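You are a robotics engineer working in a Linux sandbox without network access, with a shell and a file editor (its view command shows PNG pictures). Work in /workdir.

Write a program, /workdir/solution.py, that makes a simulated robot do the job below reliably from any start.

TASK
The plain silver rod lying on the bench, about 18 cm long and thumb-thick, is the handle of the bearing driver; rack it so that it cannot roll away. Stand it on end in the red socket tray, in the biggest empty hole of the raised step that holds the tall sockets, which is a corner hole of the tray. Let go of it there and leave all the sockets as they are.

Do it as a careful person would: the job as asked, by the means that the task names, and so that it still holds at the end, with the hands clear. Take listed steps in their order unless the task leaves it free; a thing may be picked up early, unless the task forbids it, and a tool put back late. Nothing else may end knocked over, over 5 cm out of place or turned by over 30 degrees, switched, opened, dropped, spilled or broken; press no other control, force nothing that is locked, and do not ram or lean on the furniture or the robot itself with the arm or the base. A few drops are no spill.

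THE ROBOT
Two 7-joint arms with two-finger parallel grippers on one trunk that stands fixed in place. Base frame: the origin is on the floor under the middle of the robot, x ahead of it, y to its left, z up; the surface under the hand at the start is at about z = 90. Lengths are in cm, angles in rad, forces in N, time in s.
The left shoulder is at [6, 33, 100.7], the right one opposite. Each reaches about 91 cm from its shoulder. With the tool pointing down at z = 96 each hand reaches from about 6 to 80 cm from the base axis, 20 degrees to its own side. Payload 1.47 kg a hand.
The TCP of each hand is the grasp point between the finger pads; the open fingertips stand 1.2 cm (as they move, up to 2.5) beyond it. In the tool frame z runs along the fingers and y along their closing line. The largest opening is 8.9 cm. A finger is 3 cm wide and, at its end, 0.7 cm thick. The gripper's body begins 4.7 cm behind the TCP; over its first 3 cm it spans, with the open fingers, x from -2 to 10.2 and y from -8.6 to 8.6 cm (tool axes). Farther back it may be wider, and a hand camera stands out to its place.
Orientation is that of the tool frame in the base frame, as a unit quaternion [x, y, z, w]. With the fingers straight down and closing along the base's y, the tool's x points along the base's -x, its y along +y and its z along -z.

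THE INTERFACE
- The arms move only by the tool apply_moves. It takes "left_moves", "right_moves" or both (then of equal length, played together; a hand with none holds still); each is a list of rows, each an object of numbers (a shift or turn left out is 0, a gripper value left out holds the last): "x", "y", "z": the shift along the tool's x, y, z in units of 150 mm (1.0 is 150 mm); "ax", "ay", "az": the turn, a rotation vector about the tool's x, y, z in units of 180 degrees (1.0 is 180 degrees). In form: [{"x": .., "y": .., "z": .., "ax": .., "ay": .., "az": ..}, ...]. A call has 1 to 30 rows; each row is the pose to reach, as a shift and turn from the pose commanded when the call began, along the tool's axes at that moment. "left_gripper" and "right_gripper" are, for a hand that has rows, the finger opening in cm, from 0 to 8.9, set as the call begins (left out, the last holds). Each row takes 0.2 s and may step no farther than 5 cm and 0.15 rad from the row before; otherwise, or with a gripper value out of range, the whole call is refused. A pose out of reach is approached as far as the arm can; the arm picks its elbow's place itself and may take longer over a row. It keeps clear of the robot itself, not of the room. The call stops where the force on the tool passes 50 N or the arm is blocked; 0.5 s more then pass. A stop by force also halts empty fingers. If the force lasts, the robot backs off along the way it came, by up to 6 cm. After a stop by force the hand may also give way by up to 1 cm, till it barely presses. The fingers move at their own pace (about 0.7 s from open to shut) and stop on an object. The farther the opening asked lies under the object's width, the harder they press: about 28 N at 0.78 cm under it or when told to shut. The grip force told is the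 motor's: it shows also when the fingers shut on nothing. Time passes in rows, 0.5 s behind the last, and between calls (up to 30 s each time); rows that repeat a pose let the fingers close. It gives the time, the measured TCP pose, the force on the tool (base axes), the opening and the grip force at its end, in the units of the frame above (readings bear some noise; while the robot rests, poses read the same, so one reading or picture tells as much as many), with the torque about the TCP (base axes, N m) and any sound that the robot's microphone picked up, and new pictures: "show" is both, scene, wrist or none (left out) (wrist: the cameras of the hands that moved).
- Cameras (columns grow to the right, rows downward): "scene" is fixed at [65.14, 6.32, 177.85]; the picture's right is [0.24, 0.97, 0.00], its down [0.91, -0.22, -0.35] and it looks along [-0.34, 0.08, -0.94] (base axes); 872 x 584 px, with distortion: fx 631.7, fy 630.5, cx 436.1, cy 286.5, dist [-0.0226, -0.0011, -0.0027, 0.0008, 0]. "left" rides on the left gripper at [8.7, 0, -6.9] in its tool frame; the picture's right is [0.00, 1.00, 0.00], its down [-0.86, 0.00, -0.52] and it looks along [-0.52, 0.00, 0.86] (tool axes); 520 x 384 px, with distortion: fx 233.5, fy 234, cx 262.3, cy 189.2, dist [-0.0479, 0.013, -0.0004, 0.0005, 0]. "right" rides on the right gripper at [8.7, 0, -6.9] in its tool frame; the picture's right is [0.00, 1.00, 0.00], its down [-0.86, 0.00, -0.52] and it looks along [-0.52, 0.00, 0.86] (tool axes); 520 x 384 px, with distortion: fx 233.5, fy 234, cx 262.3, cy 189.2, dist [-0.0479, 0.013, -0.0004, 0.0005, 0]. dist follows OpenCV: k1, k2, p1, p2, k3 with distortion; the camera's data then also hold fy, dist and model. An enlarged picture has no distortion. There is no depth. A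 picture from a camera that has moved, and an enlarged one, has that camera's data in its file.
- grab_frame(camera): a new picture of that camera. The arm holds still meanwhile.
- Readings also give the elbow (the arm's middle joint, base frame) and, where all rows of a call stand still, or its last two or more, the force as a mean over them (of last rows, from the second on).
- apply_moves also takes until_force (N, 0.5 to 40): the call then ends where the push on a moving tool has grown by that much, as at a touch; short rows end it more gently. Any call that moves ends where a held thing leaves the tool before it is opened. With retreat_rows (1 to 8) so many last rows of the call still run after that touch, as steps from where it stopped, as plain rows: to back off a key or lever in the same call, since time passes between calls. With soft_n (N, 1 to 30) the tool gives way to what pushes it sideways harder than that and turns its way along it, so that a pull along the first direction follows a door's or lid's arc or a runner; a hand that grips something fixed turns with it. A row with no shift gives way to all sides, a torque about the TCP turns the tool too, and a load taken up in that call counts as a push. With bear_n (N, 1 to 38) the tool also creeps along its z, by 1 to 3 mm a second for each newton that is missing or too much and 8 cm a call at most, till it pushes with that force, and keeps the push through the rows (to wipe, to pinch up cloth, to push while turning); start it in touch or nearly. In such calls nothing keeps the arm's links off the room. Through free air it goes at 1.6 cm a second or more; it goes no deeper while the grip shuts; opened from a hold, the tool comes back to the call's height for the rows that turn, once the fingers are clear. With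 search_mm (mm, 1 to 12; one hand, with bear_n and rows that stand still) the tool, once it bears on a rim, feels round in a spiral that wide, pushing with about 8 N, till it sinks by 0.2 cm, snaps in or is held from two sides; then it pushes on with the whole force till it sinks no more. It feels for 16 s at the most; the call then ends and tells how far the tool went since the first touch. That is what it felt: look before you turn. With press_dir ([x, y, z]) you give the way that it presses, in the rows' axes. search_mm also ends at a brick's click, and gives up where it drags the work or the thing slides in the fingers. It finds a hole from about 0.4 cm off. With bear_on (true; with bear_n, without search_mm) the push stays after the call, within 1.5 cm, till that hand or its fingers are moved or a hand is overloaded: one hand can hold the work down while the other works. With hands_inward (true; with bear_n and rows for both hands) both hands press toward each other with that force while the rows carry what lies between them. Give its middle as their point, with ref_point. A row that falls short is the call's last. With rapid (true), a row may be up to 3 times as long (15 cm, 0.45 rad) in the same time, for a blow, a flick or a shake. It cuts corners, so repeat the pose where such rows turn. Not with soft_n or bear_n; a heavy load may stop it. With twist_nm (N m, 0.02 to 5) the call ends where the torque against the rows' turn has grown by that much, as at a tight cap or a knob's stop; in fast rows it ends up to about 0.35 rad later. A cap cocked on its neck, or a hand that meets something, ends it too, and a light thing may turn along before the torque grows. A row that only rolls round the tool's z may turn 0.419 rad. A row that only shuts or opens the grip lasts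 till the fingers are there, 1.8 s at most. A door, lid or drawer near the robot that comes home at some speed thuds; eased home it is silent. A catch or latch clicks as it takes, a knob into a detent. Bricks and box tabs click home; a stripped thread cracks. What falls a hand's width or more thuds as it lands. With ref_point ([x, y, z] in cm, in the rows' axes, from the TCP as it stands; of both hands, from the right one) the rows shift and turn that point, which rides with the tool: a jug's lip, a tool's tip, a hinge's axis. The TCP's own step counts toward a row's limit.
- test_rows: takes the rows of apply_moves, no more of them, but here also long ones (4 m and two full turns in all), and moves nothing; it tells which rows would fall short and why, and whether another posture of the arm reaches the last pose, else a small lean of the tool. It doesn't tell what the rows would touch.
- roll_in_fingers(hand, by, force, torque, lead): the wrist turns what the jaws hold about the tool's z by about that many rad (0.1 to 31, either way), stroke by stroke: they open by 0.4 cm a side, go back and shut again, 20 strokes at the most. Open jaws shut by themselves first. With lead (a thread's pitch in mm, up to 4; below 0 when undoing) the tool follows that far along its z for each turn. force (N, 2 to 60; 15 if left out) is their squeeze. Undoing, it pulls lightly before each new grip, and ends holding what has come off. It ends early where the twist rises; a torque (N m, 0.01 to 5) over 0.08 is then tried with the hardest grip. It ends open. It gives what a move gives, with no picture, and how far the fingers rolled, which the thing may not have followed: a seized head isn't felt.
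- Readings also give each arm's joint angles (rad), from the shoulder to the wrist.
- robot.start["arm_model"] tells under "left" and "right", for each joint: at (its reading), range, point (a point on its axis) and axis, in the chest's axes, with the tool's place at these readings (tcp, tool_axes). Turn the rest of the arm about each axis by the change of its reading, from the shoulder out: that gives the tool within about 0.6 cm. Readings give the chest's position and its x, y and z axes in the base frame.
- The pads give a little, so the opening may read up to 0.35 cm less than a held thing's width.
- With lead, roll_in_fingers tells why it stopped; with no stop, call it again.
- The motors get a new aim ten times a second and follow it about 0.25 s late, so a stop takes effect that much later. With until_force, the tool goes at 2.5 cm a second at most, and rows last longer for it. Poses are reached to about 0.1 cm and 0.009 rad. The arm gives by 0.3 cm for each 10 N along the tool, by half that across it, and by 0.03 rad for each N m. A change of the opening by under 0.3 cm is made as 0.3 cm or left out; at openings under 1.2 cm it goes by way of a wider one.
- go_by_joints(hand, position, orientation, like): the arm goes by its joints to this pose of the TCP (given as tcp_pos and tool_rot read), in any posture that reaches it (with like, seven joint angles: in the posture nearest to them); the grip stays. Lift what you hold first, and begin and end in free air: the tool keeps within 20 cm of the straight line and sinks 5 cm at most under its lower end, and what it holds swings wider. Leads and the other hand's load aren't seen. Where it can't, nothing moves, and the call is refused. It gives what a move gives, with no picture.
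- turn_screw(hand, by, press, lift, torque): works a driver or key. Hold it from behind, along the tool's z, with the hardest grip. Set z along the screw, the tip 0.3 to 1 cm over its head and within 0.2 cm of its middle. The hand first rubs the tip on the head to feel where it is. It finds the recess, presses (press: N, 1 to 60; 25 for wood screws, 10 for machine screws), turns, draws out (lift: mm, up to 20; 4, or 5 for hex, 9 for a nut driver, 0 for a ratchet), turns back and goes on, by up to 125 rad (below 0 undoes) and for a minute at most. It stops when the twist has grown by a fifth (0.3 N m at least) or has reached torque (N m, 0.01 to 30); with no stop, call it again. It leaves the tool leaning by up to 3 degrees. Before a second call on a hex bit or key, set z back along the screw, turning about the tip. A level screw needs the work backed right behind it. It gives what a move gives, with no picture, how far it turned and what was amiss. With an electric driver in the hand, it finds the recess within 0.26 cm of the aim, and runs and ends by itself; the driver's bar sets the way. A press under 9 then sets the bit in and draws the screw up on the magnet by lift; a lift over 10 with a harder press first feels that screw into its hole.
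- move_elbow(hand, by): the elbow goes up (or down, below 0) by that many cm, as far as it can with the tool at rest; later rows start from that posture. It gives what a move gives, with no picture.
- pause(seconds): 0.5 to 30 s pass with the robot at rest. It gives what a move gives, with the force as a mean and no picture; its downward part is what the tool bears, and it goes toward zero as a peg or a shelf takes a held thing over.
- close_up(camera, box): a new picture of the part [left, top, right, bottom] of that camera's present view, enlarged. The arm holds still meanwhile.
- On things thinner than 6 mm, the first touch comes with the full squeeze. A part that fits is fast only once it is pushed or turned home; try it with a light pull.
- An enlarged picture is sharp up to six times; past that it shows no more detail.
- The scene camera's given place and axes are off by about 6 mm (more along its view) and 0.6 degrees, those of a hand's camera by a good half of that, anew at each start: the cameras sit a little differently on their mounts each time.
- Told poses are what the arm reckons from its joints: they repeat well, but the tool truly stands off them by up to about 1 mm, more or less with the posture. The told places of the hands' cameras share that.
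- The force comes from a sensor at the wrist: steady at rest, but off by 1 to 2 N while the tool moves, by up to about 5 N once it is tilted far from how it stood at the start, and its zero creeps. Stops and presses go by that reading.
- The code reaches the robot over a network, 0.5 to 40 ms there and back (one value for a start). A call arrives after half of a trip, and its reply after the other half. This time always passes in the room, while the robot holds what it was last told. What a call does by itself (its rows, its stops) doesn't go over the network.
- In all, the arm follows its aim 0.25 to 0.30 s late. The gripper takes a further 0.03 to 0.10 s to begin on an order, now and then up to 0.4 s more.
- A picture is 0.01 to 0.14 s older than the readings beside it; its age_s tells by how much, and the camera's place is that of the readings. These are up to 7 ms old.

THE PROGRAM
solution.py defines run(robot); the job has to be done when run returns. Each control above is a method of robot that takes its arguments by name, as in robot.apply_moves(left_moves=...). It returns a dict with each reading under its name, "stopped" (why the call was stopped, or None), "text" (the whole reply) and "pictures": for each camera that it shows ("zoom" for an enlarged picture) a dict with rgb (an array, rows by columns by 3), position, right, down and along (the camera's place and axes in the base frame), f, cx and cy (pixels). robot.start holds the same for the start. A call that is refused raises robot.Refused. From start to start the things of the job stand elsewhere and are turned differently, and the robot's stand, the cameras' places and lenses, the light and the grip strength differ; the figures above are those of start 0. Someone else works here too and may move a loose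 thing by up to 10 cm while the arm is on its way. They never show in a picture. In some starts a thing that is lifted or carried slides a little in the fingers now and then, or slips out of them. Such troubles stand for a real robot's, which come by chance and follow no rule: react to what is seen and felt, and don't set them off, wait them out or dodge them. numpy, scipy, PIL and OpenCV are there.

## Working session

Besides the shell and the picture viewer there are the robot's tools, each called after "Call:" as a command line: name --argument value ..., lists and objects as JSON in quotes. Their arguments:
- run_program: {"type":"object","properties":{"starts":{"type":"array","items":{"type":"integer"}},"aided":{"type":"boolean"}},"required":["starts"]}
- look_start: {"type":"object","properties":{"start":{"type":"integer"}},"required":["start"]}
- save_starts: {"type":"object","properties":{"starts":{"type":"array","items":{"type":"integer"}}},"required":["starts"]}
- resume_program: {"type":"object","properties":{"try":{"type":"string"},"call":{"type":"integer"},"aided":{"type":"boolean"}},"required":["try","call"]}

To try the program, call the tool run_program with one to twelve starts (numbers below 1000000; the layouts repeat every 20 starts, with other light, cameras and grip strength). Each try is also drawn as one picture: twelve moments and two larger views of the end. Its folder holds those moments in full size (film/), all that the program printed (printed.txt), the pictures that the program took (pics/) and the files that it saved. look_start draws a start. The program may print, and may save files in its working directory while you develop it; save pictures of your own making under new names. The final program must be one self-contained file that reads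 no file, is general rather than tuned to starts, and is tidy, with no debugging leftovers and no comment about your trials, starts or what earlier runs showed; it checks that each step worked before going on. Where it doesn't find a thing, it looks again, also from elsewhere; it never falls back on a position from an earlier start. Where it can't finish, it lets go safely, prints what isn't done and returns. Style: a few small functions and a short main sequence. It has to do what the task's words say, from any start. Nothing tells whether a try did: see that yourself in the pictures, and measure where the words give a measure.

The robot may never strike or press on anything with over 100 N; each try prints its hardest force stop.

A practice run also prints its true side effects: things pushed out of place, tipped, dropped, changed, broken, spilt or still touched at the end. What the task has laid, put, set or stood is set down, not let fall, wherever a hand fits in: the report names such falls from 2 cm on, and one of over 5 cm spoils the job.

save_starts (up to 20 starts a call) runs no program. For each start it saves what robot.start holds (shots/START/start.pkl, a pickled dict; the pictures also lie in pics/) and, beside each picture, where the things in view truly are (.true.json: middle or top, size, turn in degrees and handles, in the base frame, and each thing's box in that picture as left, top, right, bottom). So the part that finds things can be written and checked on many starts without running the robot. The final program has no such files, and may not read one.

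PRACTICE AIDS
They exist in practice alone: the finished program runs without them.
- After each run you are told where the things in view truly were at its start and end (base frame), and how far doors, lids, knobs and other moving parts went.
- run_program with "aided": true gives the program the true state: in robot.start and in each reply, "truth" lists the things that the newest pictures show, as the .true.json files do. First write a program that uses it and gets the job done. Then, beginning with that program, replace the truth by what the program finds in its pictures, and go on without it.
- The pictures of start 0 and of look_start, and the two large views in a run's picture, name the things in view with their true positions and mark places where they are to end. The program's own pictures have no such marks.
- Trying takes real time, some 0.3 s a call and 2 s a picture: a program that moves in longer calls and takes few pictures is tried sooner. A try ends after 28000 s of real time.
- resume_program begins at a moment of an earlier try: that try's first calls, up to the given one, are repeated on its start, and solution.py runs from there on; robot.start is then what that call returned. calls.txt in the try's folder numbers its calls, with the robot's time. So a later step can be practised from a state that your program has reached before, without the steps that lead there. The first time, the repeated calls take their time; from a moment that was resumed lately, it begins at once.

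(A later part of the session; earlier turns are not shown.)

Call:
run_program --starts '[0,2,3,7,9,13,16,15]' --aided true

```text
start 0: the program ran to its end; ended at 62 s after 36 calls; force stops 0; side effects: none; picture: runs/012_start0/film.png
truly, at the start (base frame, cm): driver handle middle [35.1, 4.8, 91.2], turned -106.0 degrees; red tray back row 1 hole top [62.7, 12.3, 90.4], turned -105.0 degrees; short socket middle [61.0, 20.5, 91.7], turned -139.0 degrees; short socket middle [61.8, 22.6, 91.8], turned -35.0 degrees; short socket middle [60.4, 18.4, 91.7], turned -107.0 degrees; short socket middle [62.5, 25.0, 91.8], turned -109.0 degrees; short socket middle [59.9, 16.4, 91.7], turned -131.0 degrees; short socket middle [63.3, 27.6, 91.8], turned -105.0 degrees; short socket middle [59.3, 14.4, 91.7], turned -111.0 degrees; short socket middle [64.1, 30.4, 91.8], turned -103.0 degrees; deep socket middle [66.9, 25.8, 93.5], turned -85.0 degrees; socket tray middle [65.4, 28.2, 91.9], turned -105.0 degrees; deep socket middle [67.8, 28.5, 93.5], turned -113.0 degrees; deep socket middle [68.7, 31.2, 93.5], turned -83.0 degrees; deep socket middle [69.4, 33.6, 93.5], turned 65.0 degrees; deep socket middle [70.2, 35.8, 93.5], turned 25.0 degrees
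truly, at the end (base frame, cm): driver handle middle [62.7, 12.4, 99.6], turned -17.0 degrees; red tray back row 1 hole top [62.7, 12.3, 90.4], turned -105.0 degrees; tester hex middle [45.3, -48.9, 95.0], turned to 0.0 degrees (shut 0.0, open 60.0); red peak pointer middle [49.8, -46.7, 94.6], turned to 0.0 degrees (shut 0.0, open 62.0)
truly, parts that move: tester hex turns from 0 (shut) to 60 (open) degrees: 0 at the start, 0 to 0 on the way, 0 at the end; red peak pointer turns from 0 (shut) to 62 (open) degrees: 0 at the start, 0 to 0 on the way, 0 at the end
Done: the rod stands in the corner hole of the red tray.

start 2: the program ran to its end; ended at 113 s after 69 calls; force stops 0; side effects: none; picture: runs/012_start2/film.png
truly, at the start (base frame, cm): driver handle middle [48.1, -19.7, 91.2], turned 115.0 degrees; red tray back row 1 hole top [67.7, 2.3, 90.4], turned -105.0 degrees; tester hex middle [50.3, -58.8, 95.0], turned to 0.0 degrees (shut 0.0, open 60.0); short socket middle [64.3, 4.4, 91.7], turned -111.0 degrees; red peak pointer middle [54.8, -56.7, 94.6], turned to 0.0 degrees (shut 0.0, open 62.0); short socket middle [64.9, 6.4, 91.7], turned -131.0 degrees; short socket middle [65.4, 8.4, 91.7], turned -107.0 degrees; short socket middle [66.0, 10.5, 91.7], turned -139.0 degrees; short socket middle [66.8, 12.6, 91.8], turned -35.0 degrees; short socket middle [67.5, 15.0, 91.8], turned -109.0 degrees; short socket middle [68.3, 17.6, 91.8], turned -105.0 degrees; short socket middle [69.1, 20.4, 91.8], turned -103.0 degrees; deep socket middle [71.9, 15.8, 93.5], turned -85.0 degrees; socket tray middle [70.4, 18.2, 91.9], turned -105.0 degrees; deep socket middle [72.8, 18.5, 93.5], turned -113.0 degrees
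truly, at the end (base frame, cm): driver handle middle [67.6, 2.3, 99.6], turned -10.0 degrees; red tray back row 1 hole top [67.7, 2.3, 90.4], turned -105.0 degrees; tester hex middle [50.3, -58.8, 95.0], turned to 0.0 degrees (shut 0.0, open 60.0); red peak pointer middle [54.8, -56.7, 94.6], turned to 0.0 degrees (shut 0.0, open 62.0)
truly, parts that move: tester hex turns from 0 (shut) to 60 (open) degrees: 0 at the start, 0 to 0 on the way, 0 at the end; red peak pointer turns from 0 (shut) to 62 (open) degrees: 0 at the start, 0 to 0 on the way, 0 at the end
Setback: stopped in row 5 (right hand): the held thing left the tool; the commanded pose is now the measured one.
Setback: the rod is no longer where it was seen.
Done: the rod stands in the corner hole of the red tray.

start 3: the program ran to its end; ended at 111 s after 69 calls; force stops 0; side effects: none; picture: runs/012_start3/film.png
truly, at the start (base frame, cm): driver handle middle [53.4, 9.4, 91.2], turned 124.0 degrees; red tray back row 1 hole top [67.7, 7.3, 90.4], turned -105.0 degrees; short socket middle [64.3, 9.4, 91.7], turned -111.0 degrees; short socket middle [64.9, 11.4, 91.7], turned -131.0 degrees; short socket middle [65.4, 13.4, 91.7], turned -107.0 degrees; short socket middle [66.0, 15.5, 91.7], turned -139.0 degrees; small drive adapter middle [73.7, 0.5, 91.7], turned -64.0 degrees; large drive adapter middle [74.3, 2.5, 92.2], turned -62.0 degrees; short socket middle [66.8, 17.6, 91.8], turned -35.0 degrees; short socket middle [67.5, 20.0, 91.8], turned -109.0 degrees; short socket middle [75.1, 4.5, 91.7], turned -152.0 degrees; short socket middle [68.3, 22.6, 91.8], turned -105.0 degrees
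truly, at the end (base frame, cm): driver handle middle [67.9, 7.5, 99.6], turned -17.0 degrees; red tray back row 1 hole top [67.7, 7.3, 90.4], turned -105.0 degrees; tester hex middle [50.2, -53.9, 95.0], turned to 0.0 degrees (shut 0.0, open 60.0); red peak pointer middle [54.8, -51.7, 94.6], turned to 0.0 degrees (shut 0.0, open 62.0)
truly, parts that move: tester hex turns from 0 (shut) to 60 (open) degrees: 0 at the start, 0 to 0 on the way, 0 at the end; red peak pointer turns from 0 (shut) to 62 (open) degrees: 0 at the start, 0 to 0 on the way, 0 at the end
Setback: the rod is no longer where it was seen.
Setback: the rod is no longer where it was seen.
Done: the rod stands in the corner hole of the red tray.

start 7: the program ran to its end; ended at 90 s after 53 calls; force stops 0; side effects: none; picture: runs/012_start7/film.png
truly, at the start (base frame, cm): driver handle middle [49.5, 6.8, 91.2], turned 39.0 degrees; red tray back row 1 hole top [67.7, 7.3, 90.4], turned -105.0 degrees; short socket middle [64.3, 9.4, 91.7], turned -111.0 degrees; short socket middle [64.9, 11.4, 91.7], turned -131.0 degrees; short socket middle [65.4, 13.4, 91.7], turned -107.0 degrees; short socket middle [66.0, 15.5, 91.7], turned -139.0 degrees; short socket middle [66.8, 17.6, 91.8], turned -35.0 degrees; short socket middle [67.5, 20.0, 91.8], turned -109.0 degrees; short socket middle [68.3, 22.6, 91.8], turned -105.0 degrees
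truly, at the end (base frame, cm): driver handle middle [68.3, 7.3, 99.6], turned -33.0 degrees; red tray back row 1 hole top [67.7, 7.3, 90.4], turned -105.0 degrees; tester hex middle [50.2, -53.9, 95.0], turned to 0.0 degrees (shut 0.0, open 60.0); red peak pointer middle [54.8, -51.7, 94.6], turned to 0.0 degrees (shut 0.0, open 62.0)
truly, parts that move: tester hex turns from 0 (shut) to 60 (open) degrees: 0 at the start, 0 to 0 on the way, 0 at the end; red peak pointer turns from 0 (shut) to 62 (open) degrees: 0 at the start, 0 to 0 on the way, 0 at the end
Setback: the rod is no longer where it was seen.
Done: the rod stands in the corner hole of the red tray.

start 9: the program ran to its end; ended at 107 s after 71 calls; force stops 0; side effects: none; picture: runs/012_start9/film.png
truly, at the start (base frame, cm): driver handle middle [57.8, -27.2, 91.2], turned 18.0 degrees; red tray back row 1 hole top [67.7, 2.3, 90.4], turned -105.0 degrees; short socket middle [64.3, 4.4, 91.7], turned -111.0 degrees; short socket middle [64.9, 6.4, 91.7], turned -131.0 degrees; short socket middle [65.4, 8.4, 91.7], turned -107.0 degrees; short socket middle [66.0, 10.5, 91.7], turned -139.0 degrees; short socket middle [66.8, 12.6, 91.8], turned -35.0 degrees
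truly, at the end (base frame, cm): driver handle middle [67.8, 2.2, 99.6], turned -36.0 degrees; red tray back row 1 hole top [67.7, 2.3, 90.4], turned -105.0 degrees; tester hex middle [50.2, -58.9, 95.0], turned to 0.0 degrees (shut 0.0, open 60.0); red peak pointer middle [54.8, -56.7, 94.6], turned to 0.0 degrees (shut 0.0, open 62.0)
truly, parts that move: tester hex turns from 0 (shut) to 60 (open) degrees: 0 at the start, 0 to 0 on the way, 0 at the end; red peak pointer turns from 0 (shut) to 62 (open) degrees: 0 at the start, 0 to 0 on the way, 0 at the end
Setback: stopped in row 7 (right hand): the held thing left the tool; the commanded pose is now the measured one.
Setback: stopped in row 7 (right hand): the held thing left the tool; the commanded pose is now the measured one.
Done: the rod stands in the corner hole of the red tray.

start 13: the program ran to its end; ended at 119 s after 78 calls; force stops 0; side effects: none; picture: runs/012_start13/film.png
truly, at the start (base frame, cm): driver handle middle [51.6, -15.6, 91.2], turned -158.0 degrees; red tray back row 1 hole top [67.7, 2.3, 90.4], turned -105.0 degrees; short socket middle [64.3, 4.4, 91.7], turned -111.0 degrees; short socket middle [64.9, 6.4, 91.7], turned -131.0 degrees; short socket middle [65.4, 8.4, 91.7], turned -107.0 degrees; short socket middle [66.0, 10.5, 91.7], turned -139.0 degrees; short socket middle [66.8, 12.6, 91.8], turned -35.0 degrees; short socket middle [67.5, 15.0, 91.8], turned -109.0 degrees; short socket middle [68.3, 17.6, 91.8], turned -105.0 degrees; short socket middle [69.1, 20.4, 91.8], turned -103.0 degrees; deep socket middle [71.9, 15.8, 93.5], turned -85.0 degrees; socket tray middle [70.4, 18.2, 91.9], turned -105.0 degrees
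truly, at the end (base frame, cm): driver handle middle [67.8, 2.2, 99.6], turned -10.0 degrees; red tray back row 1 hole top [67.7, 2.3, 90.4], turned -105.0 degrees; short socket middle [64.3, 4.4, 91.7], turned -111.0 degrees; short socket middle [64.9, 6.4, 91.7], turned -131.0 degrees; short socket middle [65.4, 8.4, 91.7], turned -107.0 degrees; large drive adapter middle [74.3, -2.5, 92.2], turned -62.0 degrees; small drive adapter middle [73.7, -4.5, 91.7], turned -64.0 degrees; short socket middle [66.0, 10.5, 91.7], turned -139.0 degrees; short socket middle [75.1, -0.5, 91.7], turned -152.0 degrees; short socket middle [75.6, 1.5, 91.7], turned 16.0 degrees; short socket middle [66.8, 12.6, 91.8], turned -35.0 degrees; short socket middle [76.2, 3.7, 91.7], turned 66.0 degrees; deep socket middle [78.3, -5.0, 93.5], turned 36.0 degrees; deep socket middle [79.1, -2.1, 93.5], turned 110.0 degrees; short socket middle [76.7, 5.7, 91.7], turned -142.0 degrees; short socket middle [67.5, 15.0, 91.8], turned -109.0 degrees
truly, parts that move: tester hex turns from 0 (shut) to 60 (open) degrees: 0 at the start, 0 to 0 on the way, 0 at the end; red peak pointer turns from 0 (shut) to 62 (open) degrees: 0 at the start, 0 to 0 on the way, 0 at the end
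Setback: the rod is no longer where it was seen.
Setback: stopped in row 9 (right hand): the held thing left the tool; the commanded pose is now the measured one.
Done: the rod stands in the corner hole of the red tray.

start 16: the program ran to its end; ended at 88 s after 55 calls; force stops 0; side effects: none; picture: runs/012_start16/film.png
truly, at the start (base frame, cm): driver handle middle [35.2, -30.4, 91.2], turned -139.0 degrees; red tray back row 1 hole top [62.7, 7.3, 90.4], turned -105.0 degrees; short socket middle [59.3, 9.4, 91.7], turned -111.0 degrees; short socket middle [59.9, 11.4, 91.7], turned -131.0 degrees; short socket middle [60.4, 13.4, 91.7], turned -107.0 degrees; short socket middle [61.0, 15.5, 91.7], turned -139.0 degrees; short socket middle [61.8, 17.6, 91.8], turned -35.0 degrees; short socket middle [62.5, 20.0, 91.8], turned -109.0 degrees; small drive adapter middle [68.7, 0.5, 91.7], turned -64.0 degrees; large drive adapter middle [69.3, 2.6, 92.2], turned -62.0 degrees; short socket middle [63.3, 22.6, 91.8], turned -105.0 degrees; short socket middle [70.1, 4.5, 91.7], turned -152.0 degrees; short socket middle [70.6, 6.5, 91.7], turned 16.0 degrees; deep socket middle [66.9, 20.8, 93.5], turned -85.0 degrees; short socket middle [71.2, 8.7, 91.7], turned 66.0 degrees; short socket middle [64.1, 25.4, 91.8], turned -103.0 degrees
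truly, at the end (base frame, cm): driver handle middle [62.7, 7.4, 99.6], turned -17.0 degrees; red tray back row 1 hole top [62.7, 7.3, 90.4], turned -105.0 degrees; tester hex middle [45.3, -53.8, 95.0], turned to 0.0 degrees (shut 0.0, open 60.0); red peak pointer middle [49.8, -51.7, 94.6], turned to 0.0 degrees (shut 0.0, open 62.0)
truly, parts that move: tester hex turns from 0 (shut) to 60 (open) degrees: 0 at the start, 0 to 0 on the way, 0 at the end; red peak pointer turns from 0 (shut) to 62 (open) degrees: 0 at the start, 0 to 0 on the way, 0 at the end
Setback: stopped in row 18 (right hand): the held thing left the tool; the commanded pose is now the measured one.
Done: the rod stands in the corner hole of the red tray.

start 15: the program ran to its end; ended at 157 s after 120 calls; force stops 0; side effects: none; picture: runs/012_start15/film.png
truly, at the start (base frame, cm): driver handle middle [55.1, -22.9, 91.2], turned -42.0 degrees; red tray back row 1 hole top [67.7, 2.3, 90.4], turned -105.0 degrees; tester hex middle [50.2, -58.9, 95.0], turned to 0.0 degrees (shut 0.0, open 60.0); red peak pointer middle [54.8, -56.7, 94.6], turned to 0.0 degrees (shut 0.0, open 62.0); vice jaw middle [36.0, -96.0, 97.0], slid to 0.0 (shut 0.0, open 8.0); vice screw bar middle [29.0, -96.0, 94.6], turned to 0.0 degrees (shut 0.0, open 200.0); short socket middle [64.3, 4.4, 91.7], turned -111.0 degrees; short socket middle [64.9, 6.4, 91.7], turned -131.0 degrees; short socket middle [65.4, 8.4, 91.7], turned -107.0 degrees; short socket middle [66.0, 10.5, 91.7], turned -139.0 degrees; short socket middle [66.8, 12.6, 91.8], turned -35.0 degrees; short socket middle [67.5, 15.0, 91.8], turned -109.0 degrees; short socket middle [68.3, 17.6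, 91.8], turned -105.0 degrees; short socket middle [69.1, 20.4, 91.8], turned -103.0 degrees; deep socket middle [71.9, 15.8, 93.5], turned -85.0 degrees; socket tray middle [70.4, 18.2, 91.9], turned -105.0 degrees
truly, at the end (base frame, cm): driver handle middle [67.8, 2.5, 99.6], turned -17.0 degrees; red tray back row 1 hole top [67.7, 2.3, 90.4], turned -105.0 degrees; tester hex middle [50.2, -58.9, 95.0], turned to 0.0 degrees (shut 0.0, open 60.0); red peak pointer middle [54.8, -56.7, 94.6], turned to 0.0 degrees (shut 0.0, open 62.0)
truly, parts that move: tester hex turns from 0 (shut) to 60 (open) degrees: 0 at the start, 0 to 0 on the way, 0 at the end; red peak pointer turns from 0 (shut) to 62 (open) degrees: 0 at the start, 0 to 0 on the way, 0 at the end; vice jaw slides from 0 (shut) to 80 (open) mm: 0 at the start, 0 to 0 on the way, 0 at the end; vice screw bar turns from 0 (shut) to 200 (open) degrees: 0 at the start, 0 to 0 on the way, 0 at the end
Setback: the rod is no longer where it was seen.
Setback: stopped in row 4 (right hand): the held thing left the tool; the commanded pose is now the measured one.
Setback: stopped in row 5 (right hand): the held thing left the tool; the commanded pose is now the measured one.
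Setback: stopped in row 4 (right hand): the held thing left the tool; the commanded pose is now the measured one.
Done: the rod stands in the corner hole of the red tray.
```

```bash
cd /workdir && cat w/main.py
```

```text
"""Stands the silver driver handle on end in the big corner hole of the red socket tray.

Lengths are in cm, and a pose is a 4x4 matrix in the base frame.
Rod frame: origin in its middle, x toward the thin spigot. The flat end is its foot.
Tray frame: origin in the mouth of the goal hole, x along the raised step, y toward the low step.
Hand frame: origin at the TCP, x toward the camera's side, z back along the fingers.
A stance is a hand's [x, y, z, yaw, pitch]; at pitch 0 the fingers point straight down.
"""
from contextlib import suppress

import cv2
import numpy as np
from scipy.spatial.transform import Rotation

BENCH = 90.0
OPEN = 5.5
ATTEMPTS = 14
UPRIGHT = np.pi / 2
UP = np.array([0.0, 0, 1])
RAISE = np.array([0.0, 0, 1, 0, 0])
HAND_TO_TOOL = np.diag([1.0, -1, -1, 1])
END_FOR_END = np.diag([-1.0, -1, 1, 1])
CELL = 0.3  # pixel size of the plan views in which things are searched

ROD_PROFILE = np.array([[-9.2, 1.19], [5.5, 1.19], [7.34, 0.845], [7.34, 0.47], [9.2, 0.47]])  # x, radius
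TRAY_HEIGHT = 3.8
TRAY_HOLES = np.array([  # the empty ones: x, y, z, radius
    [0, 0, 0, 1.82], [3.82, 0, 0, 1.76], [7.48, -0.05, 0, 1.64], [10.8, -0.2, 0, 1.42],
    [-0.99, 3.87, -2.15, 0.88], [20.75, 3.46, -2.2, 1.48], [24.2, 3.27, -2.2, 1.7],
    [27.98, 3.19, -2.2, 1.79], [31.99, 2.94, -2.2, 1.87]])
TRAY_EDGES = np.array([
    [[-1.5, -2.42, 0], [11, -2.42, 0]], [[-2.06, -2, 0], [-2.06, 2, 0]],
    [[-2.08, 2.8, -2.25], [-2.08, 5.2, -2.25]], [[-1.5, 5.8, -3.35], [33, 5.8, -3.35]],
    [[34.1, 1, -2.3], [34.1, 5, -2.3]]])


class Setback(Exception):
    """A step did not work, so the job has to be begun again."""


# ---------------------------------------------------------------- geometry

def pose(position=(0, 0, 0), yaw=0.0, pitch=0.0):
    out = np.eye(4)
    out[:3, :3] = Rotation.from_euler("ZY", [yaw, -pitch]).as_matrix()
    out[:3, 3] = position
    return out


def heading(yaw):
    return np.array([np.cos(yaw), np.sin(yaw), 0.0])


def unwrap(angle, near):
    return near + (angle - near + np.pi) % (2 * np.pi) - np.pi


def foot(rod):
    return rod[:3, 3] + ROD_PROFILE[0, 0] * rod[:3, 0]


def lying(thing, height=ROD_PROFILE[0, 1]):
    """The pose made level, at that height over the bench."""
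    return pose([*thing[:2, 3], BENCH + height], np.arctan2(thing[1, 0], thing[0, 0]))


def stance_for(held, place, yaw, rise):
    """The stance that has the foot of a rod (held: its pose in the hand) at place, its axis rising by rise."""
    pitch = rise - np.arctan2(held[2, 0], held[0, 0])
    return np.r_[place - foot(pose(yaw=yaw, pitch=pitch) @ held), yaw, pitch]


# ---------------------------------------------------------------- seeing

def blur(image, sigma):
    return cv2.GaussianBlur(image, (0, 0), sigma)


class View:
    """An undistorted picture with its projection, its colour maps and its edges, coarse to fine."""

    def __init__(self, reply):
        [picture] = reply["pictures"].values()
        lens = np.array([[picture["f"], 0, picture["cx"]], [0, picture.get("fy", picture["f"]), picture["cy"]], [0, 0, 1]])
        self.size = picture["rgb"].shape[1::-1]
        maps = cv2.initUndistortRectifyMap(lens, np.array(picture.get("dist", [0] * 5), float), None, lens, self.size, cv2.CV_32FC1)
        self.rgb = cv2.remap(picture["rgb"], *maps, cv2.INTER_LINEAR, borderMode=cv2.BORDER_REPLICATE).astype(np.float32)
        self.eye = np.array(picture["position"], float)
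        axes = np.array([picture["right"], picture["down"], picture["along"]])
        self.projection = lens @ np.c_[axes, -axes @ self.eye]
        r, g, b = cv2.split(blur(self.rgb, 1.0))
        self.red = np.clip((r - np.maximum(g, 0.8 * b) - np.maximum(g - b, 0)) / (r + 20) * 6 - 0.6, 0, 1)
        self.blue = np.clip((b - np.maximum(r, g)) / (b + 20) * 6 - 0.6, 0, 1)
        self.edges = [self.edge_field(sigma) for sigma in (3.0, 1.6, 0.9)]

    def edge_field(self, sigma):
        """Edge directions as double-angle vectors, weighted by how far they stand out from their surroundings."""
        smooth = blur(np.log(self.rgb + 25), min(sigma, 1.2))
        gx, gy = cv2.Sobel(smooth, -1, 1, 0, scale=1 / 8), cv2.Sobel(smooth, -1, 0, 1, scale=1 / 8)
        xx, yy, xy = (gx * gx).sum(2), (gy * gy).sum(2), (gx * gy).sum(2)
        size = np.sqrt(xx + yy) + 1e-9
        field = 2 * np.dstack([yy - xx, -2 * xy]) / (size * (size + 2 * blur(size, 3.0) + 0.01))[..., None]
        return blur(field, sigma) * sigma ** 0.5 if sigma > 1 else field

    def pixels(self, poses, points):
        p = (self.projection @ poses).astype(np.float32) @ np.c_[points, np.ones(len(points))].T.astype(np.float32)
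        return (p[:, :2] / np.maximum(p[:, 2:], 0.01)).transpose(1, 0, 2)

    def support(self, field, poses, strokes):
        """For each pose, how well the strokes of an outline lie along edges."""
        start, end = self.pixels(poses, strokes[:, 0]), self.pixels(poses, strokes[:, 1])
        du, dv = end - start
        seen = cv2.remap(field, *(start + end) / 2, cv2.INTER_LINEAR)
        return ((seen[..., 0] * (du * du - dv * dv) + seen[..., 1] * 2 * du * dv) / (du * du + dv * dv + 1e-6)).mean(1)


def strokes_of(lines):
    return np.concatenate([np.stack([line[:-1], line[1:]], 1) for line in lines])


def rod_outline(eye):
    """The rod's flanks and rims as seen from eye, a point in its frame."""
    distance, facing = np.hypot(eye[1], eye[2]), np.arctan2(eye[2], eye[1])

    def surface(x, radius, angle):
        return np.stack(np.broadcast_arrays(x, radius * np.cos(facing + angle), radius * np.sin(facing + angle)), -1)

    lines = []
    for (x0, r0), (x1, r1), count in zip(ROD_PROFILE[[0, 1, 3]], ROD_PROFILE[[1, 2, 4]], (17, 5, 6)):
        grazing = np.arccos(np.clip((r0 + (r1 - r0) / (x1 - x0) * (eye[0] - x0)) / distance, -0.9, 0.9))
        lines += [surface(np.linspace(x0, x1, count), np.linspace(r0, r1, count), side * grazing) for side in (1, -1)]
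    base, shoulder, tip = ROD_PROFILE[[0, 2, 4]]
    lines += [surface(*rim, np.linspace(-1.3, 1.3, count)) for rim, count in ((base, 11), (shoulder, 9), (tip, 7))]
    if eye[0] > shoulder[0] + 0.5:
        lines += [surface(*shoulder, side * np.linspace(1.7, 2.45, 4)) for side in (1, -1)]
    if eye[0] > tip[0] + 0.5:
        lines.append(surface(*tip, np.pi + np.linspace(-1.3, 1.3, 7)))
    return strokes_of(lines)


def tray_outline():
    ring = np.array([heading(angle) for angle in np.linspace(0, 2 * np.pi, 17)])
    return strokes_of([hole[:3] + hole[3] * ring for hole in TRAY_HOLES] + [np.linspace(*edge, 9) for edge in TRAY_EDGES])


def fit(view, strokes, fields, guess, spread, count):
    """(score, pose) of an outline's best match within spread of guess: shifts along x, y, z, turns about y, z."""
    rng, spread = np.random.default_rng(0), np.array(spread)
    trials = np.r_[np.zeros((1, 5)), rng.uniform(-1, 1, (count, 5)) * spread]
    jitter = np.minimum(spread / 2, [0.3, 0.2, 0.25, 0.03, 0.02])
    for level in (0, 0, 0, 0, 1, 1, 1, 2, 2, 2, 2):
        moves = np.tile(np.eye(4), (len(trials), 1, 1))
        moves[:, :3, 3] = trials[:, :3]
        moves[:, :3, :3] = Rotation.from_rotvec(np.insert(trials[:, 3:], 0, 0, axis=1)).as_matrix()
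        scores = view.support(fields[level], guess @ moves, strokes)
        best = trials[np.argsort(-scores)[:24]]
        a, b, c = best[rng.integers(0, len(best), (3, 300))]
        shake = rng.normal(size=(300, 5)) * jitter * rng.random((300, 1)) + (b - c) * rng.choice([0, 0.4], (300, 1))
        trials, jitter = np.r_[best, np.clip(a + shake, -spread, spread)], jitter * 0.8
    return scores.max(), guess @ moves[scores.argmax()]


def fit_rod(view, guess, spread, count=3000):
    return fit(view, rod_outline(np.linalg.solve(guess, np.r_[view.eye, 1])), view.edges, guess, spread, count)


def fit_tray(view, guess, spread, count=8000):
    near_red = cv2.dilate(view.red, np.ones((7, 7)))[..., None]
    return fit(view, tray_outline(), [field * near_red for field in view.edges], guess, spread, count)


def best_of(fits):
    return max(fits, key=lambda found: found[0], default=(0, None))


def search(view, image, rate, height, angles, reach=70):
    """The best few (rating, pose) that rate gives to plan views of the bench, turned by each of the angles."""
    cells = np.array([[CELL, 0, -reach], [0, CELL, -reach], [0, 0, 0], [0, 0, 1]])
    size, found, distinct = int(2 * reach / CELL), [], []
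    for angle in np.radians(angles):
        grid = pose([55, 0, BENCH + height], angle) @ cells
        rating = rate(cv2.warpPerspective(image, view.projection @ grid, (size, size), flags=cv2.INTER_LINEAR | cv2.WARP_INVERSE_MAP))
        for _ in range(3):
            _, top, _, cell = cv2.minMaxLoc(rating)
            found.append((top, pose((grid @ [*cell, 1])[:3], angle)))
            cv2.circle(rating, cell, int(6 / CELL), -9, -1)
    for top, at in sorted(found, key=lambda entry: -entry[0]):
        if len(distinct) < 3 and all(np.linalg.norm((at - other)[:3, 3]) > 7 for _, other in distinct):
            distinct.append((top, at))
    return distinct


def rate_streak(plan):
    """High on a bright, unpainted streak as long and wide as the rod."""
    light, paint = cv2.split(plan)
    patch = cv2.blur(light, (7, 3))
    ridge = np.clip(patch - np.maximum(np.roll(patch, 7, 0), np.roll(patch, -7, 0)), -0.3, 0.5)
    ridge[cv2.erode(light, np.ones((15, 3))) == 0] = 0
    beyond = np.maximum(cv2.blur(ridge, (11, 1)), 0)
    return cv2.blur(ridge, (57, 1)) - 0.3 * (np.roll(beyond, 40, 1) + np.roll(beyond, -40, 1)) - cv2.blur(paint, (57, 11))


def rate_red_box(plan):
    """High where red fills the tray's footprint and stays out of a margin round it."""
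    def red_within(margin):
        size, anchor = (np.array([36, 8.2]) + 2 * margin) / CELL, (np.array([2, 2.4]) + margin) / CELL
        return cv2.boxFilter(plan, -1, size.astype(int), anchor=anchor.astype(int), normalize=False, borderType=cv2.BORDER_CONSTANT)
    return 2.5 * red_within(0) - 1.5 * red_within(2)


def find_tray(robot, camera):
    view = View(robot.grab_frame(camera=camera))
    spots = search(view, view.red - 0.1, rate_red_box, TRAY_HEIGHT - 1.3, range(0, 360, 4))
    score, tray = best_of(fit_tray(view, lying(spot, TRAY_HEIGHT), [3, 2.5, 2, 0.01, 0.09], 16000) for _, spot in spots)
    return lying(tray, TRAY_HEIGHT) if score > 0.3 else None


def find_rod(robot, camera):
    view, fits = View(robot.grab_frame(camera=camera)), []
    maps = np.dstack([np.log(blur(view.rgb, 0.8).min(2) + 20), view.red + view.blue])
    for streak, spot in search(view, maps, rate_streak, 1.5, range(0, 180, 3)):
        if streak > 0.3:
            corners = view.pixels(spot[None], [[x, y, 0] for x in (-12, 12) for y in (-6, 6)])[:, 0]
            box = np.clip([corners.min(1), corners.max(1)], 0, view.size).astype(int).ravel().tolist()
            close_up = View(robot.close_up(camera=camera, box=box))
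            score, rod = best_of(fit_rod(close_up, lying(end), [2, 1, 2, 0, 0.07], 8000) for end in (spot, spot @ END_FOR_END))
            fits.append((score + streak, lying(rod)))
    score, rod = best_of(fits)
    return rod if score > 0.79 else None


# ---------------------------------------------------------------- moving

class Arm:
    def __init__(self, robot, side, readings):
        self.robot, self.side, self.readings = robot, side, readings
        self.sign = 1 if side == "left" else -1
        self.shoulder = np.array([6.0, 33.0 * self.sign, 100.7])
        self.seat = None  # the rod's pose in the hand as it was taken
        self.held = None  # and as it was last seen

    def read(self, name):
        return np.array(self.readings[f"{self.side}_{name}"])

    def bearing(self, point):
        return np.arctan2(point[1] - self.shoulder[1], point[0] - self.shoulder[0])

    def hand(self):
        tool = pose(self.read("tcp_pos"))
        tool[:3, :3] = Rotation.from_quat(self.read("tool_rot")).as_matrix()
        return tool @ HAND_TO_TOOL

    def rod(self):
        return self.hand() @ self.held

    def stance(self):
        """The present stance, its yaw counted the way the last joint is wound."""
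        hand = self.hand()
        wound = self.bearing(hand[:3, 3]) + self.sign * self.read("joint angles")[6]
        return np.r_[hand[:3, 3], unwrap(np.arctan2(-hand[0, 1], hand[1, 1]), wound), np.arctan2(hand[2, 0], hand[2, 2])]

    def path(self, stances, step, turn):
        path = [self.stance()]
        for stance in stances:
            change = stance - path[-1]
            count = int(max(np.linalg.norm(change[:3]) / step, np.linalg.norm(change[3:]) / turn)) + 1
            path += list(np.linspace(path[-1], stance, count + 1)[1:])
        return path[1:]

    def moves(self, path):
        back, turn, rows = np.linalg.inv(self.hand() @ HAND_TO_TOOL), np.zeros(3), []
        for stance in path:
            move = back @ pose(stance[:3], *stance[3:]) @ HAND_TO_TOOL
            short = Rotation.from_matrix(move[:3, :3]).as_rotvec()
            long = short * (1 - 2 * np.pi / (np.linalg.norm(short) + 1e-9))
            turn = short if np.linalg.norm(short - turn) <= np.linalg.norm(long - turn) else long
            rows.append(dict(zip(("x", "y", "z", "ax", "ay", "az"), np.r_[move[:3, 3] / 15, turn / np.pi].tolist())))
        return {f"{self.side}_moves": rows}

    def reaches(self, *stances):
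        return "fall short" not in self.robot.test_rows(**self.moves(self.path(stances, 20, 0.6)))["text"]

    def go(self, *stances, step=4.0, touch=None):
        """Moves through the stances. With touch (N) it ends where it feels something; other stops are setbacks."""
        path, guard = self.path(stances, step, 0.125), {"until_force": touch} if touch else {}
        for first in range(0, len(path), 24):
            part = path[first:first + 24]
            self.readings.update(self.robot.apply_moves(**self.moves(part), **guard))
            if self.readings["stopped"] and touch:
                return
            if self.readings["stopped"] or np.abs(self.hand() - pose(part[-1][:3], *part[-1][3:])).max() > 0.9:
                raise Setback(self.readings["stopped"] or "the hand fell short of its aim")

    def grip(self, width):
        self.readings.update(self.robot.apply_moves(**{f"{self.side}_moves": [{"x": 0}], f"{self.side}_gripper": width}))

    def holds(self):
        """Whether the fingers are shut on something, once they have come to rest."""
        for _ in range(4):
            self.readings.update(self.robot.pause(seconds=0.5))
            if self.read("gripper_force") > 10:
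                break
        return 0.6 < self.read("gripper_width") < 2.9

    def look(self):
        return View(self.robot.grab_frame(camera=self.side))

    def drawn_back(self, stance, height):
        """The stance raised by height, and drawn toward the shoulder so that it stays in reach."""
        return stance + np.r_[height * (UP - 0.5 * heading(self.bearing(stance))), 0, 0]

    def park(self):
        place, here = np.array([32.0, 45.0 * self.sign, 120.0]), self.stance()
        if np.linalg.norm(here[:3] - place) > 2:
            self.grip(OPEN)
            self.go(self.drawn_back(here, np.clip(BENCH + 22 - here[2], 0, 12)), np.r_[place, self.bearing(place), 0])


# ---------------------------------------------------------------- the job

def locate(robot, arms, find, name):
    """Looks for a thing with the scene camera and, failing that, with each hand's camera from above."""
    found = find(robot, "scene")
    for arm in arms:
        if found is None:
            arm.go(np.array([45, 18 * arm.sign, 122, 0, 0.7]))
            found = find(robot, arm.side)
            arm.park()
    if found is None:
        raise Setback(f"the {name} is not to be seen")
    return found


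def lookout(arm, tray):
    """Where the upright rod's foot waits, clear of the tray, so that the camera sees the hole past the fingers."""
    yaw = arm.bearing(tray[:3, 3])
    aside = heading(yaw + np.pi / 2)
    return tray[:3, 3] + UP - 10 * heading(yaw) - 9.5 * np.sign(aside @ tray[:3, 0]) * aside


def tipping(arm, held, tray):
    """Stances that tip the rod, its foot low over the bench, from a free spot off the tray's corner to the lookout."""
    yaw = arm.bearing(tray[:3, 3])
    places = np.linspace((tray @ [-14, 14, 0, 1])[:3] - 10 * heading(yaw), lookout(arm, tray), 5)
    return [stance_for(held, place, yaw, rise) for place, rise in zip(places, np.radians([15, 34, 53, 72, 90]))]


def fetching(grip, goal):
    """Stances that lift the rod and bring it to goal; it is swung round only there, where there is room."""
    return grip + 4 * RAISE, np.r_[goal[:3], np.clip(grip[3], goal[3] - 2.6, goal[3] + 2.6), goal[4]], goal


def gripping(arm, rod, near=None):
    yaw = unwrap(np.arctan2(rod[1, 0], rod[0, 0]), arm.bearing(rod[:3, 3]) if near is None else near)
    return stance_for(arm.seat, foot(lying(rod)), yaw, 0)


def overlooking(arm, grip):
    """Stances that bring the hand down to where its camera has the whole rod in view."""
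    over = grip + [0, 0, 8, 0, 0.3]
    return arm.drawn_back(over, 8), over


def choose_arm(arms, rod, tray):
    """The arm for the best grip in reach. A hand that leans toward the spigot stays off the bench once it is tipped."""
    for lean in np.radians([15, 7, -5, -20]):
        for arm in sorted(arms, key=lambda arm: np.linalg.norm(arm.shoulder - rod[:3, 3])):
            arm.seat = np.linalg.inv(pose([1.0, 0, 1.75], pitch=-lean))
            grip = gripping(arm, rod)
            if arm.reaches(*overlooking(arm, grip), grip + 3.5 * RAISE, grip, *fetching(grip, tipping(arm, arm.seat, tray)[0])):
                return arm
    raise Setback("the rod is out of reach")


def close_in(arm, rod):
    """Brings the open fingers just over the rod; gives the grip's stance if the rod is there, spigot ahead."""
    grip = gripping(arm, rod)
    arm.go(*overlooking(arm, grip))
    _, rod = fit_rod(arm.look(), rod, [3, 3, 0.7, 0, 0.12], 12000)
    arm.go(gripping(arm, rod, grip[3]) + 3.5 * RAISE)
    view = arm.look()
    (score, rod), (reverse, _) = (fit_rod(view, lying(end), [1.5, 1, 0.9, 0.02, 0.06], 6000) for end in (rod, rod @ END_FOR_END))
    return gripping(arm, rod, grip[3]) if score > max(0.44, reverse + 0.05) else None


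def follow_rod(arm, play):
    """Looks where the rod sits in the hand: within play of where it was, unless it clearly has slid."""
    if not arm.holds():
        raise Setback("the rod is not in the hand")
    view, seat = arm.look(), arm.hand() @ arm.seat
    score, rod = fit_rod(view, arm.rod(), play * np.array([1, 0.3, 0.8, 0.08, 0.012]))
    other, moved = best_of(fit_rod(view, seat @ pose([-slide, 0, 0]), [1.2, 0.15, 0.8 + 0.3 * abs(slide), 0.35, 0.006])
                           for slide in range(-2, 9, 2))
    arm.held = np.linalg.solve(arm.hand(), moved if other > score + 0.08 else rod)
    return view


def has_slid(arm):
    return np.linalg.norm(foot(arm.held) - foot(arm.seat)) > 2


def pick(arms, rod, tray):
    """Takes the rod by its middle, with the spigot on the camera's side; gives the arm that holds it."""
    for guess in (rod, rod @ END_FOR_END):
        arm = choose_arm(arms, guess, tray)
        grip = close_in(arm, guess)
        if grip is not None:
            break
        arm.park()
    else:
        raise Setback("the rod is no longer where it was seen")
    arm.go(grip, step=0.5, touch=6)
    if arm.stance()[2] > grip[2] + 0.6:
        raise Setback("something is under the fingers")
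    arm.grip(0)
    _, rod = fit_rod(arm.look(), arm.hand() @ arm.seat, [1.3, 0.9, 0.9, 0.05, 0.012], 8000)
    arm.seat = arm.held = np.linalg.solve(arm.hand(), rod)
    follow_rod(arm, 0.5)
    if has_slid(arm):
        raise Setback("the rod is held off its middle")
    return arm


def upright_at(arm, place, tray):
    stance = stance_for(arm.held, place, arm.bearing(tray[:3, 3]), UPRIGHT)
    if not np.radians(50) < stance[4] < np.radians(88):
        raise Setback("the rod cannot be stood up from this grip")
    return stance


def bring_upright(arm, tray):
    way = tipping(arm, arm.held, tray)
    arm.go(*fetching(arm.stance(), way[0]), step=3)
    arm.go(*way[1:-1], upright_at(arm, lookout(arm, tray), tray), step=3)


def lift_foot(arm, tray):
    """The stance straight above the present one in which the foot clears the tray's raised step."""
    return arm.stance() + max(tray[2, 3] + 1 - foot(arm.rod())[2], 0) * RAISE


def regrip(arm, tray):
    """Stands the rod on the bench and takes it by its middle again."""
    standing = upright_at(arm, np.r_[foot(arm.rod())[:2], BENCH], tray)
    arm.go(standing + 1.5 * RAISE, step=2)
    arm.go(standing - 1.5 * RAISE, step=0.5, touch=5)
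    follow_rod(arm, 0.3)
    if arm.rod()[2, 0] > np.cos(0.07):
        place, arm.held = foot(arm.rod()), arm.seat
        arm.grip(3.6)
        arm.go(upright_at(arm, place, tray), step=2)
        arm.grip(0)


def lower_into_hole(arm, tray):
    """Feels the way over the hole, corrects by sight and lowers the rod; tells whether it stands on the hole's floor."""
    arm.go(upright_at(arm, tray[:3, 3] + UP, tray), step=0.95, touch=4)
    _, tray = fit_tray(follow_rod(arm, 0.15), tray, [0.5, 0.5, 0.4, 0.01, 0.015], 2000)
    if foot(arm.rod())[2] > tray[2, 3] + 0.2:
        above = upright_at(arm, tray[:3, 3] + UP, tray)
        arm.go(above, above - 5.5 * RAISE, step=0.5, touch=5)
        follow_rod(arm, 0.15)
    rod = np.linalg.solve(tray, arm.rod())
    return np.linalg.norm(foot(rod)[:2]) < 1.2 and foot(rod)[2] < -2.6 and rod[2, 0] > np.cos(0.1)


def insert(arm, tray):
    """Measures rod and hole in one picture, so that the camera's own error drops out, and puts the rod in."""
    for _ in range(10):
        view = follow_rod(arm, 0.5)
        score, tray = best_of([fit_tray(view, tray, [3.2, 3.2, 0.8, 0.02, 0.06]), fit_tray(view, tray, [11, 11, 0.8, 0.02, 0.5], 20000)])
        if score < 0.3:
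            raise Setback("the hand's camera does not show the tray")
        if not has_slid(arm) and np.linalg.norm(foot(arm.rod()) - lookout(arm, tray)) < 2 and lower_into_hole(arm, tray):
            return
        x, y, _ = foot(np.linalg.solve(tray, arm.rod()))
        if has_slid(arm) and (x < -3 or y > 6.8):
            regrip(arm, tray)
        arm.go(lift_foot(arm, tray), upright_at(arm, lookout(arm, tray), tray), step=3)
    raise Setback("the rod does not go into the hole")


def lay_down(arm, tray):
    """Lays the rod on the free spot beside the tray, if the hand still has it."""
    if arm.holds():
        way = tipping(arm, arm.held, tray)
        level = stance_for(arm.held, foot(pose(way[0][:3], *way[0][3:]) @ arm.held), way[0][3], 0.06)
        with suppress(Setback):
            arm.go(lift_foot(arm, tray), *[stance for stance in way[::-1] if stance[4] < arm.stance()[4] + 0.3], level, step=3)
    if arm.holds():
        arm.go(arm.stance() - 12 * RAISE, step=1, touch=6)


def release(arm):
    """Opens the hand, draws it back and checks that the rod stays standing."""
    rod, here = arm.rod(), arm.stance()
    arm.grip(OPEN)
    arm.go(here + np.r_[4 * UP - 9 * heading(here[3]), 0, 0], step=2)
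    if fit_rod(arm.look(), rod, [0.6, 0.8, 0.8, 0.1, 0.08], 6000)[0] < 0.36:
        raise Setback("the rod is not seen standing in the hole")


def rack_rod(robot, arms):
    tray = locate(robot, arms, find_tray, "red tray")
    rod = locate(robot, arms, find_rod, "rod")
    arm = pick(arms, rod, tray)
    try:
        bring_upright(arm, tray)
        insert(arm, tray)
    except (Setback, robot.Refused):
        lay_down(arm, tray)
        raise
    release(arm)


def clear_hands(robot, arms):
    for arm in sorted(arms, key=lambda arm: arm.stance()[2]):
        with suppress(Setback, robot.Refused):
            arm.park()


def run(robot):
    readings = dict(robot.start)
    arms = [Arm(robot, side, readings) for side in ("left", "right")]
    clear_hands(robot, arms)
    for _ in range(ATTEMPTS):
        try:
            rack_rod(robot, arms)
            print("Done: the rod stands in the corner hole of the red tray.")
            return
        except (Setback, robot.Refused) as reason:
            print(f"Setback: {reason}.")
        finally:
            clear_hands(robot, arms)
    print("Not done: the rod has not been stood in the red tray.")
```

```bash
cd /workdir && cat w/devtail.py; cat w/summ.py; python w/summ.py '012_*' '010_*'
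```

```text
# ======== development wrapper
import pickle, sys, time
_LOG = open("log.txt", "w"); _DATA = []; _S = {"t": 0, "rod": None, "hole": None}
def _log(*a): print("%6.1f" % _S["t"], *a, file=_LOG, flush=True)
def _thing(r, name):
    for t in r.get("truth") or []:
        if name in t["name"]: return t
class _Proxy:
    def __init__(s, robot): s.r = robot; s.start = robot.start; s.Refused = robot.Refused; s.n = 0
    def __getattr__(s, name):
        def call(**kw):
            r = getattr(s.r, name)(**kw); s.n += 1; _S["t"] = r.get("t", _S["t"]); _S["n"] = s.n
            _S["rod"] = _thing(r, "handle") or _S["rod"]; _S["hole"] = _thing(r, "hole") or _S["hole"]
            side = "left" if "left_moves" in kw else "right"
            if name == "apply_moves":
                _log("#%d" % s.n, side, len(kw[side + "_moves"]), {k: v for k, v in kw.items() if "moves" not in k}, r[side + "_tcp_pos"], "F", r[side + "_contact_force"], "w", r[side + "_gripper_width"], r[side + "_gripper_force"], (r["stopped"] or "")[:70], _S["rod"] and _S["rod"]["centre"] or "", "SOUND " + r["text"][-150:] if "thud" in r["text"] else "")
            elif name == "test_rows": _log("#%d" % s.n, "test", side, r["text"][:150])
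            elif name in ("grab_frame", "close_up"):
                _log("#%d" % s.n, name, kw, _S["rod"] and (_S["rod"]["centre"], _S["rod"]["yaw"], _S["rod"]["tilt"]) or "")
                _DATA.append(dict(n=s.n, call=name, cam=kw["camera"], pictures=r["pictures"], rod=_thing(r, "handle"), hole=_thing(r, "hole"), fits=[], where=[sys._getframe(k).f_code.co_name for k in (1, 2, 3)]))
            return r
        return call
_fit = fit
def fit(view, strokes, fields, guess, spread, count):
    score, P = _fit(view, strokes, fields, guess, spread, count)
    kind = sys._getframe(1).f_code.co_name
    _DATA[-1]["fits"].append((kind, guess, np.array(spread), count, score, P))
    if not (kind == "fit_rod" and spread[0] == 1.2):
        _log("      ", kind, "%.2f" % score, np.round(P[:3, 3], 2), "yaw %.1f rise %.1f" % (np.degrees(np.arctan2(P[1, 0], P[0, 0])), np.degrees(np.arcsin(P[2, 0]))), "moved", np.round(np.linalg.solve(guess, P)[:3, 3], 2))
    return score, P
_follow = follow_rod
def follow_rod(arm, play):
    v = _follow(arm, play)
    _log("       follow", " ".join("%.2f" % f[4] for f in _DATA[-1]["fits"][-6:]), "held", np.round(arm.held[:3, 3], 2), "%.1f" % np.degrees(np.arcsin(arm.held[2, 0])), "foot", np.round(foot(arm.rod()), 2), "rise %.1f" % np.degrees(np.arcsin(min(arm.rod()[2, 0], 1))))
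    _DATA[-1].update(hand=arm.hand(), held=arm.held, seat=arm.seat)
    return v
_search = search
def search(*a, **k):
    out = _search(*a, **k); _log("       search", [(round(t, 2), np.round(p[:2, 3]).tolist()) for t, p in out]); return out
_print = print
def print(*a, **k):
    _print(*a, **k)
    if "file" not in k: _log("PRINT", *a)
_run = run
def run(robot):
    try: _run(_Proxy(robot))
    finally: pickle.dump(_DATA, open("data.pkl", "wb"))
import sys,glob,pickle,re,numpy as np
for f in sorted(sum([glob.glob(f'runs/{p}/data.pkl') for p in sys.argv[1:]],[])):
    D=pickle.load(open(f,'rb')); out=[]
    for d in D:
        w=d['where']; F=d['fits']; S=[x[4] for x in F]; fmt=lambda L:'/'.join('%02d'%round(100*s) for s in L)
        if w[0]=='find_tray': out.append('\n   T%s '%d['cam'][0]+fmt(sorted(S)[::-1][:2]))
        elif d['call']=='close_up': out.append('R%s '%d['cam'][0]+fmt(sorted(S)[::-1]))
        elif w[1]=='close_in': out.append(('c'+d['cam'][0]+' ')*(len(S)==1)+fmt(S))
        elif w[1]=='follow_rod':
            s=w[2][:3]+' '+fmt([S[0],max(S[1:7])])
            if 'held' in d:
                sl=np.linalg.solve(d['seat'],d['held']); 
                if abs(sl[0,3])>.6 or abs(sl[2,0])>.04: s+='[%.1f %.0fd]'%(sl[0,3],np.degrees(np.arcsin(sl[2,0])))
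            if S[7:]: s+=' t'+fmt(S[7:])
            out.append(s)
        elif w[1]=='release': out.append('END '+fmt(S))
    L=open(f.replace('data.pkl','log.txt')).read()
    print(f.split('/')[1],'regrips',L.count(': 3.6}'),' | '.join(out))
010_start19 regrips 0 
   Ts 54/33 | Rs 51/39 | cl 64 | 71/45 | fol 60/59 | 
   Ts 54/34 | Rs 44/37 | cr 53 | 05/08 | 
   Ts 55/34 | Rl 57/43 | Rl 35/34 | Rl 37/32 | cr 58 | 64/51 | fol 56/56 | fol 57/57 t72/72 | fol 62/62 t53 | fol 62/62 | END 54
010_start4 regrips 0 
   Ts 73/44 | Rs 49/38 | Rs 23/22 | Rs 24/24 | cr 47 | 58/44 | fol 52/51 | fol 53/53 t76/76 | fol 57/53 t52 | fol 57/56 | END 58
010_start5 regrips 0 
   Ts 63/40 | Rs 57/45 | cr 56 | 55/42 | fol 51/51 | fol 59/59 t74/74 | fol 57/54 t57 | fol 61/61 | END 54
012_start0 regrips 0 
   Ts 80/49 | Rs 20/13 | Rs 52/39 | Rs 30/26 | cl 67 | 72/50 | fol 68/68 | fol 60/60 t51/51 | fol 68/57 t27 | fol 64/64 | END 61
012_start13 regrips 0 
   Ts 82/52 | Rs 43/33 | Rs 21/20 | Rs 11/09 | cr 36 | 12/09 | cr 21 | 18/21 | 
   Ts 83/53 | Rs 45/35 | Rs 33/23 | Rs 13/08 | cr 56 | 67/38 | fol 63/63 | 
   Ts 83/53 | Rs 49/40 | Rs 11/10 | cr 42 | 66/41 | fol 63/63 | fol 60/60 t80/80 | fol 63/55 t61 | fol 64/64 | END 63
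012_start15 regrips 0 
   Ts 75/37 | Rs 68/48 | Rs 37/26 | Rs 24/24 | cr 53 | 13/12 | cr 19 | 21/21 | 
   Ts 74/37 | Rs 55/41 | Rs 31/24 | Rs 23/20 | cr 49 | 63/41 | fol 63/63 | 
   Ts 75/37 | Rs 54/41 | Rs 32/24 | Rs 29/23 | cr 62 | 67/41 | fol 65/65 | 
   Ts 75/37 | Rs 53/42 | Rs 31/26 | Rs 26/17 | cr 61 | 66/43 | fol 67/66 | 
   Ts 75/37 | Rs 53/41 | Rs 34/24 | Rs 24/18 | cr 60 | 69/45 | fol 66/66 | fol 55/55 t76/76 | fol 58/58 t78/78 | fol 60/54 t53 | fol 61/61 | END 54
012_start16 regrips 0 
   Ts 85/50 | Rs 61/36 | Rs 19/18 | cr 50 | 60/42 | fol 55/55 | 
   Ts 85/50 | Rs 73/59 | Rs 22/16 | Rs 29/23 | cr 52 | 58/42 | fol 52/53 | fol 55/54 t72/72 | fol 56/52 t47 | fol 55/55 | END 51
012_start2 regrips 0 
   Ts 78/43 | Rs 47/41 | cr 47 | 57/44 | fol 50/50 | 
   Ts 79/43 | Rs 55/43 | cr 63 | 23/20 | cr 24 | 31/32 | 
   Ts 79/43 | Rs 53/42 | cr 51 | 59/47 | fol 55/55 | fol 62/62 t78/78 | fol 62/57 t52 | fol 64/65 | END 60
012_start3 regrips 0 
   Ts 46/30 | Rs 55/42 | cl 48 | 30/38 | cl 22 | 30/37 | 
   Ts 46/31 | Rs 49/37 | cl 53 | 61/57 | cl 37 | 38/66 | 
   Ts 47/31 | Rs 52/40 | cl 53 | 62/56 | fol 57/58 | fol 48/48 t41/41 | fol 57/59 t21 | fol 57/62 | END 61
012_start7 regrips 0 
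   Ts 41/25 | Rs 45/39 | cl 55 | 32/28 | cl 33 | 34/43 | 
   Ts 41/26 | Rs 54/44 | cl 56 | 64/44 | fol 60/61 | fol 56/55 t51/51 | fol 41/59[-0.7 -1d] t23 | fol 61/64[-0.7 -1d] | END 60
012_start9 regrips 0 
   Ts 86/41 | Rs 52/38 | cr 70 | 73/43 | fol 68/68 | 
   Ts 86/41 | Rs 56/41 | cr 66 | 70/43 | fol 68/68 | 
   Ts 86/41 | Rs 53/44 | cr 68 | 70/45 | fol 67/67 | fol 55/55 t78/78 | fol 62/61 t55 | fol 59/59 | END 61
```

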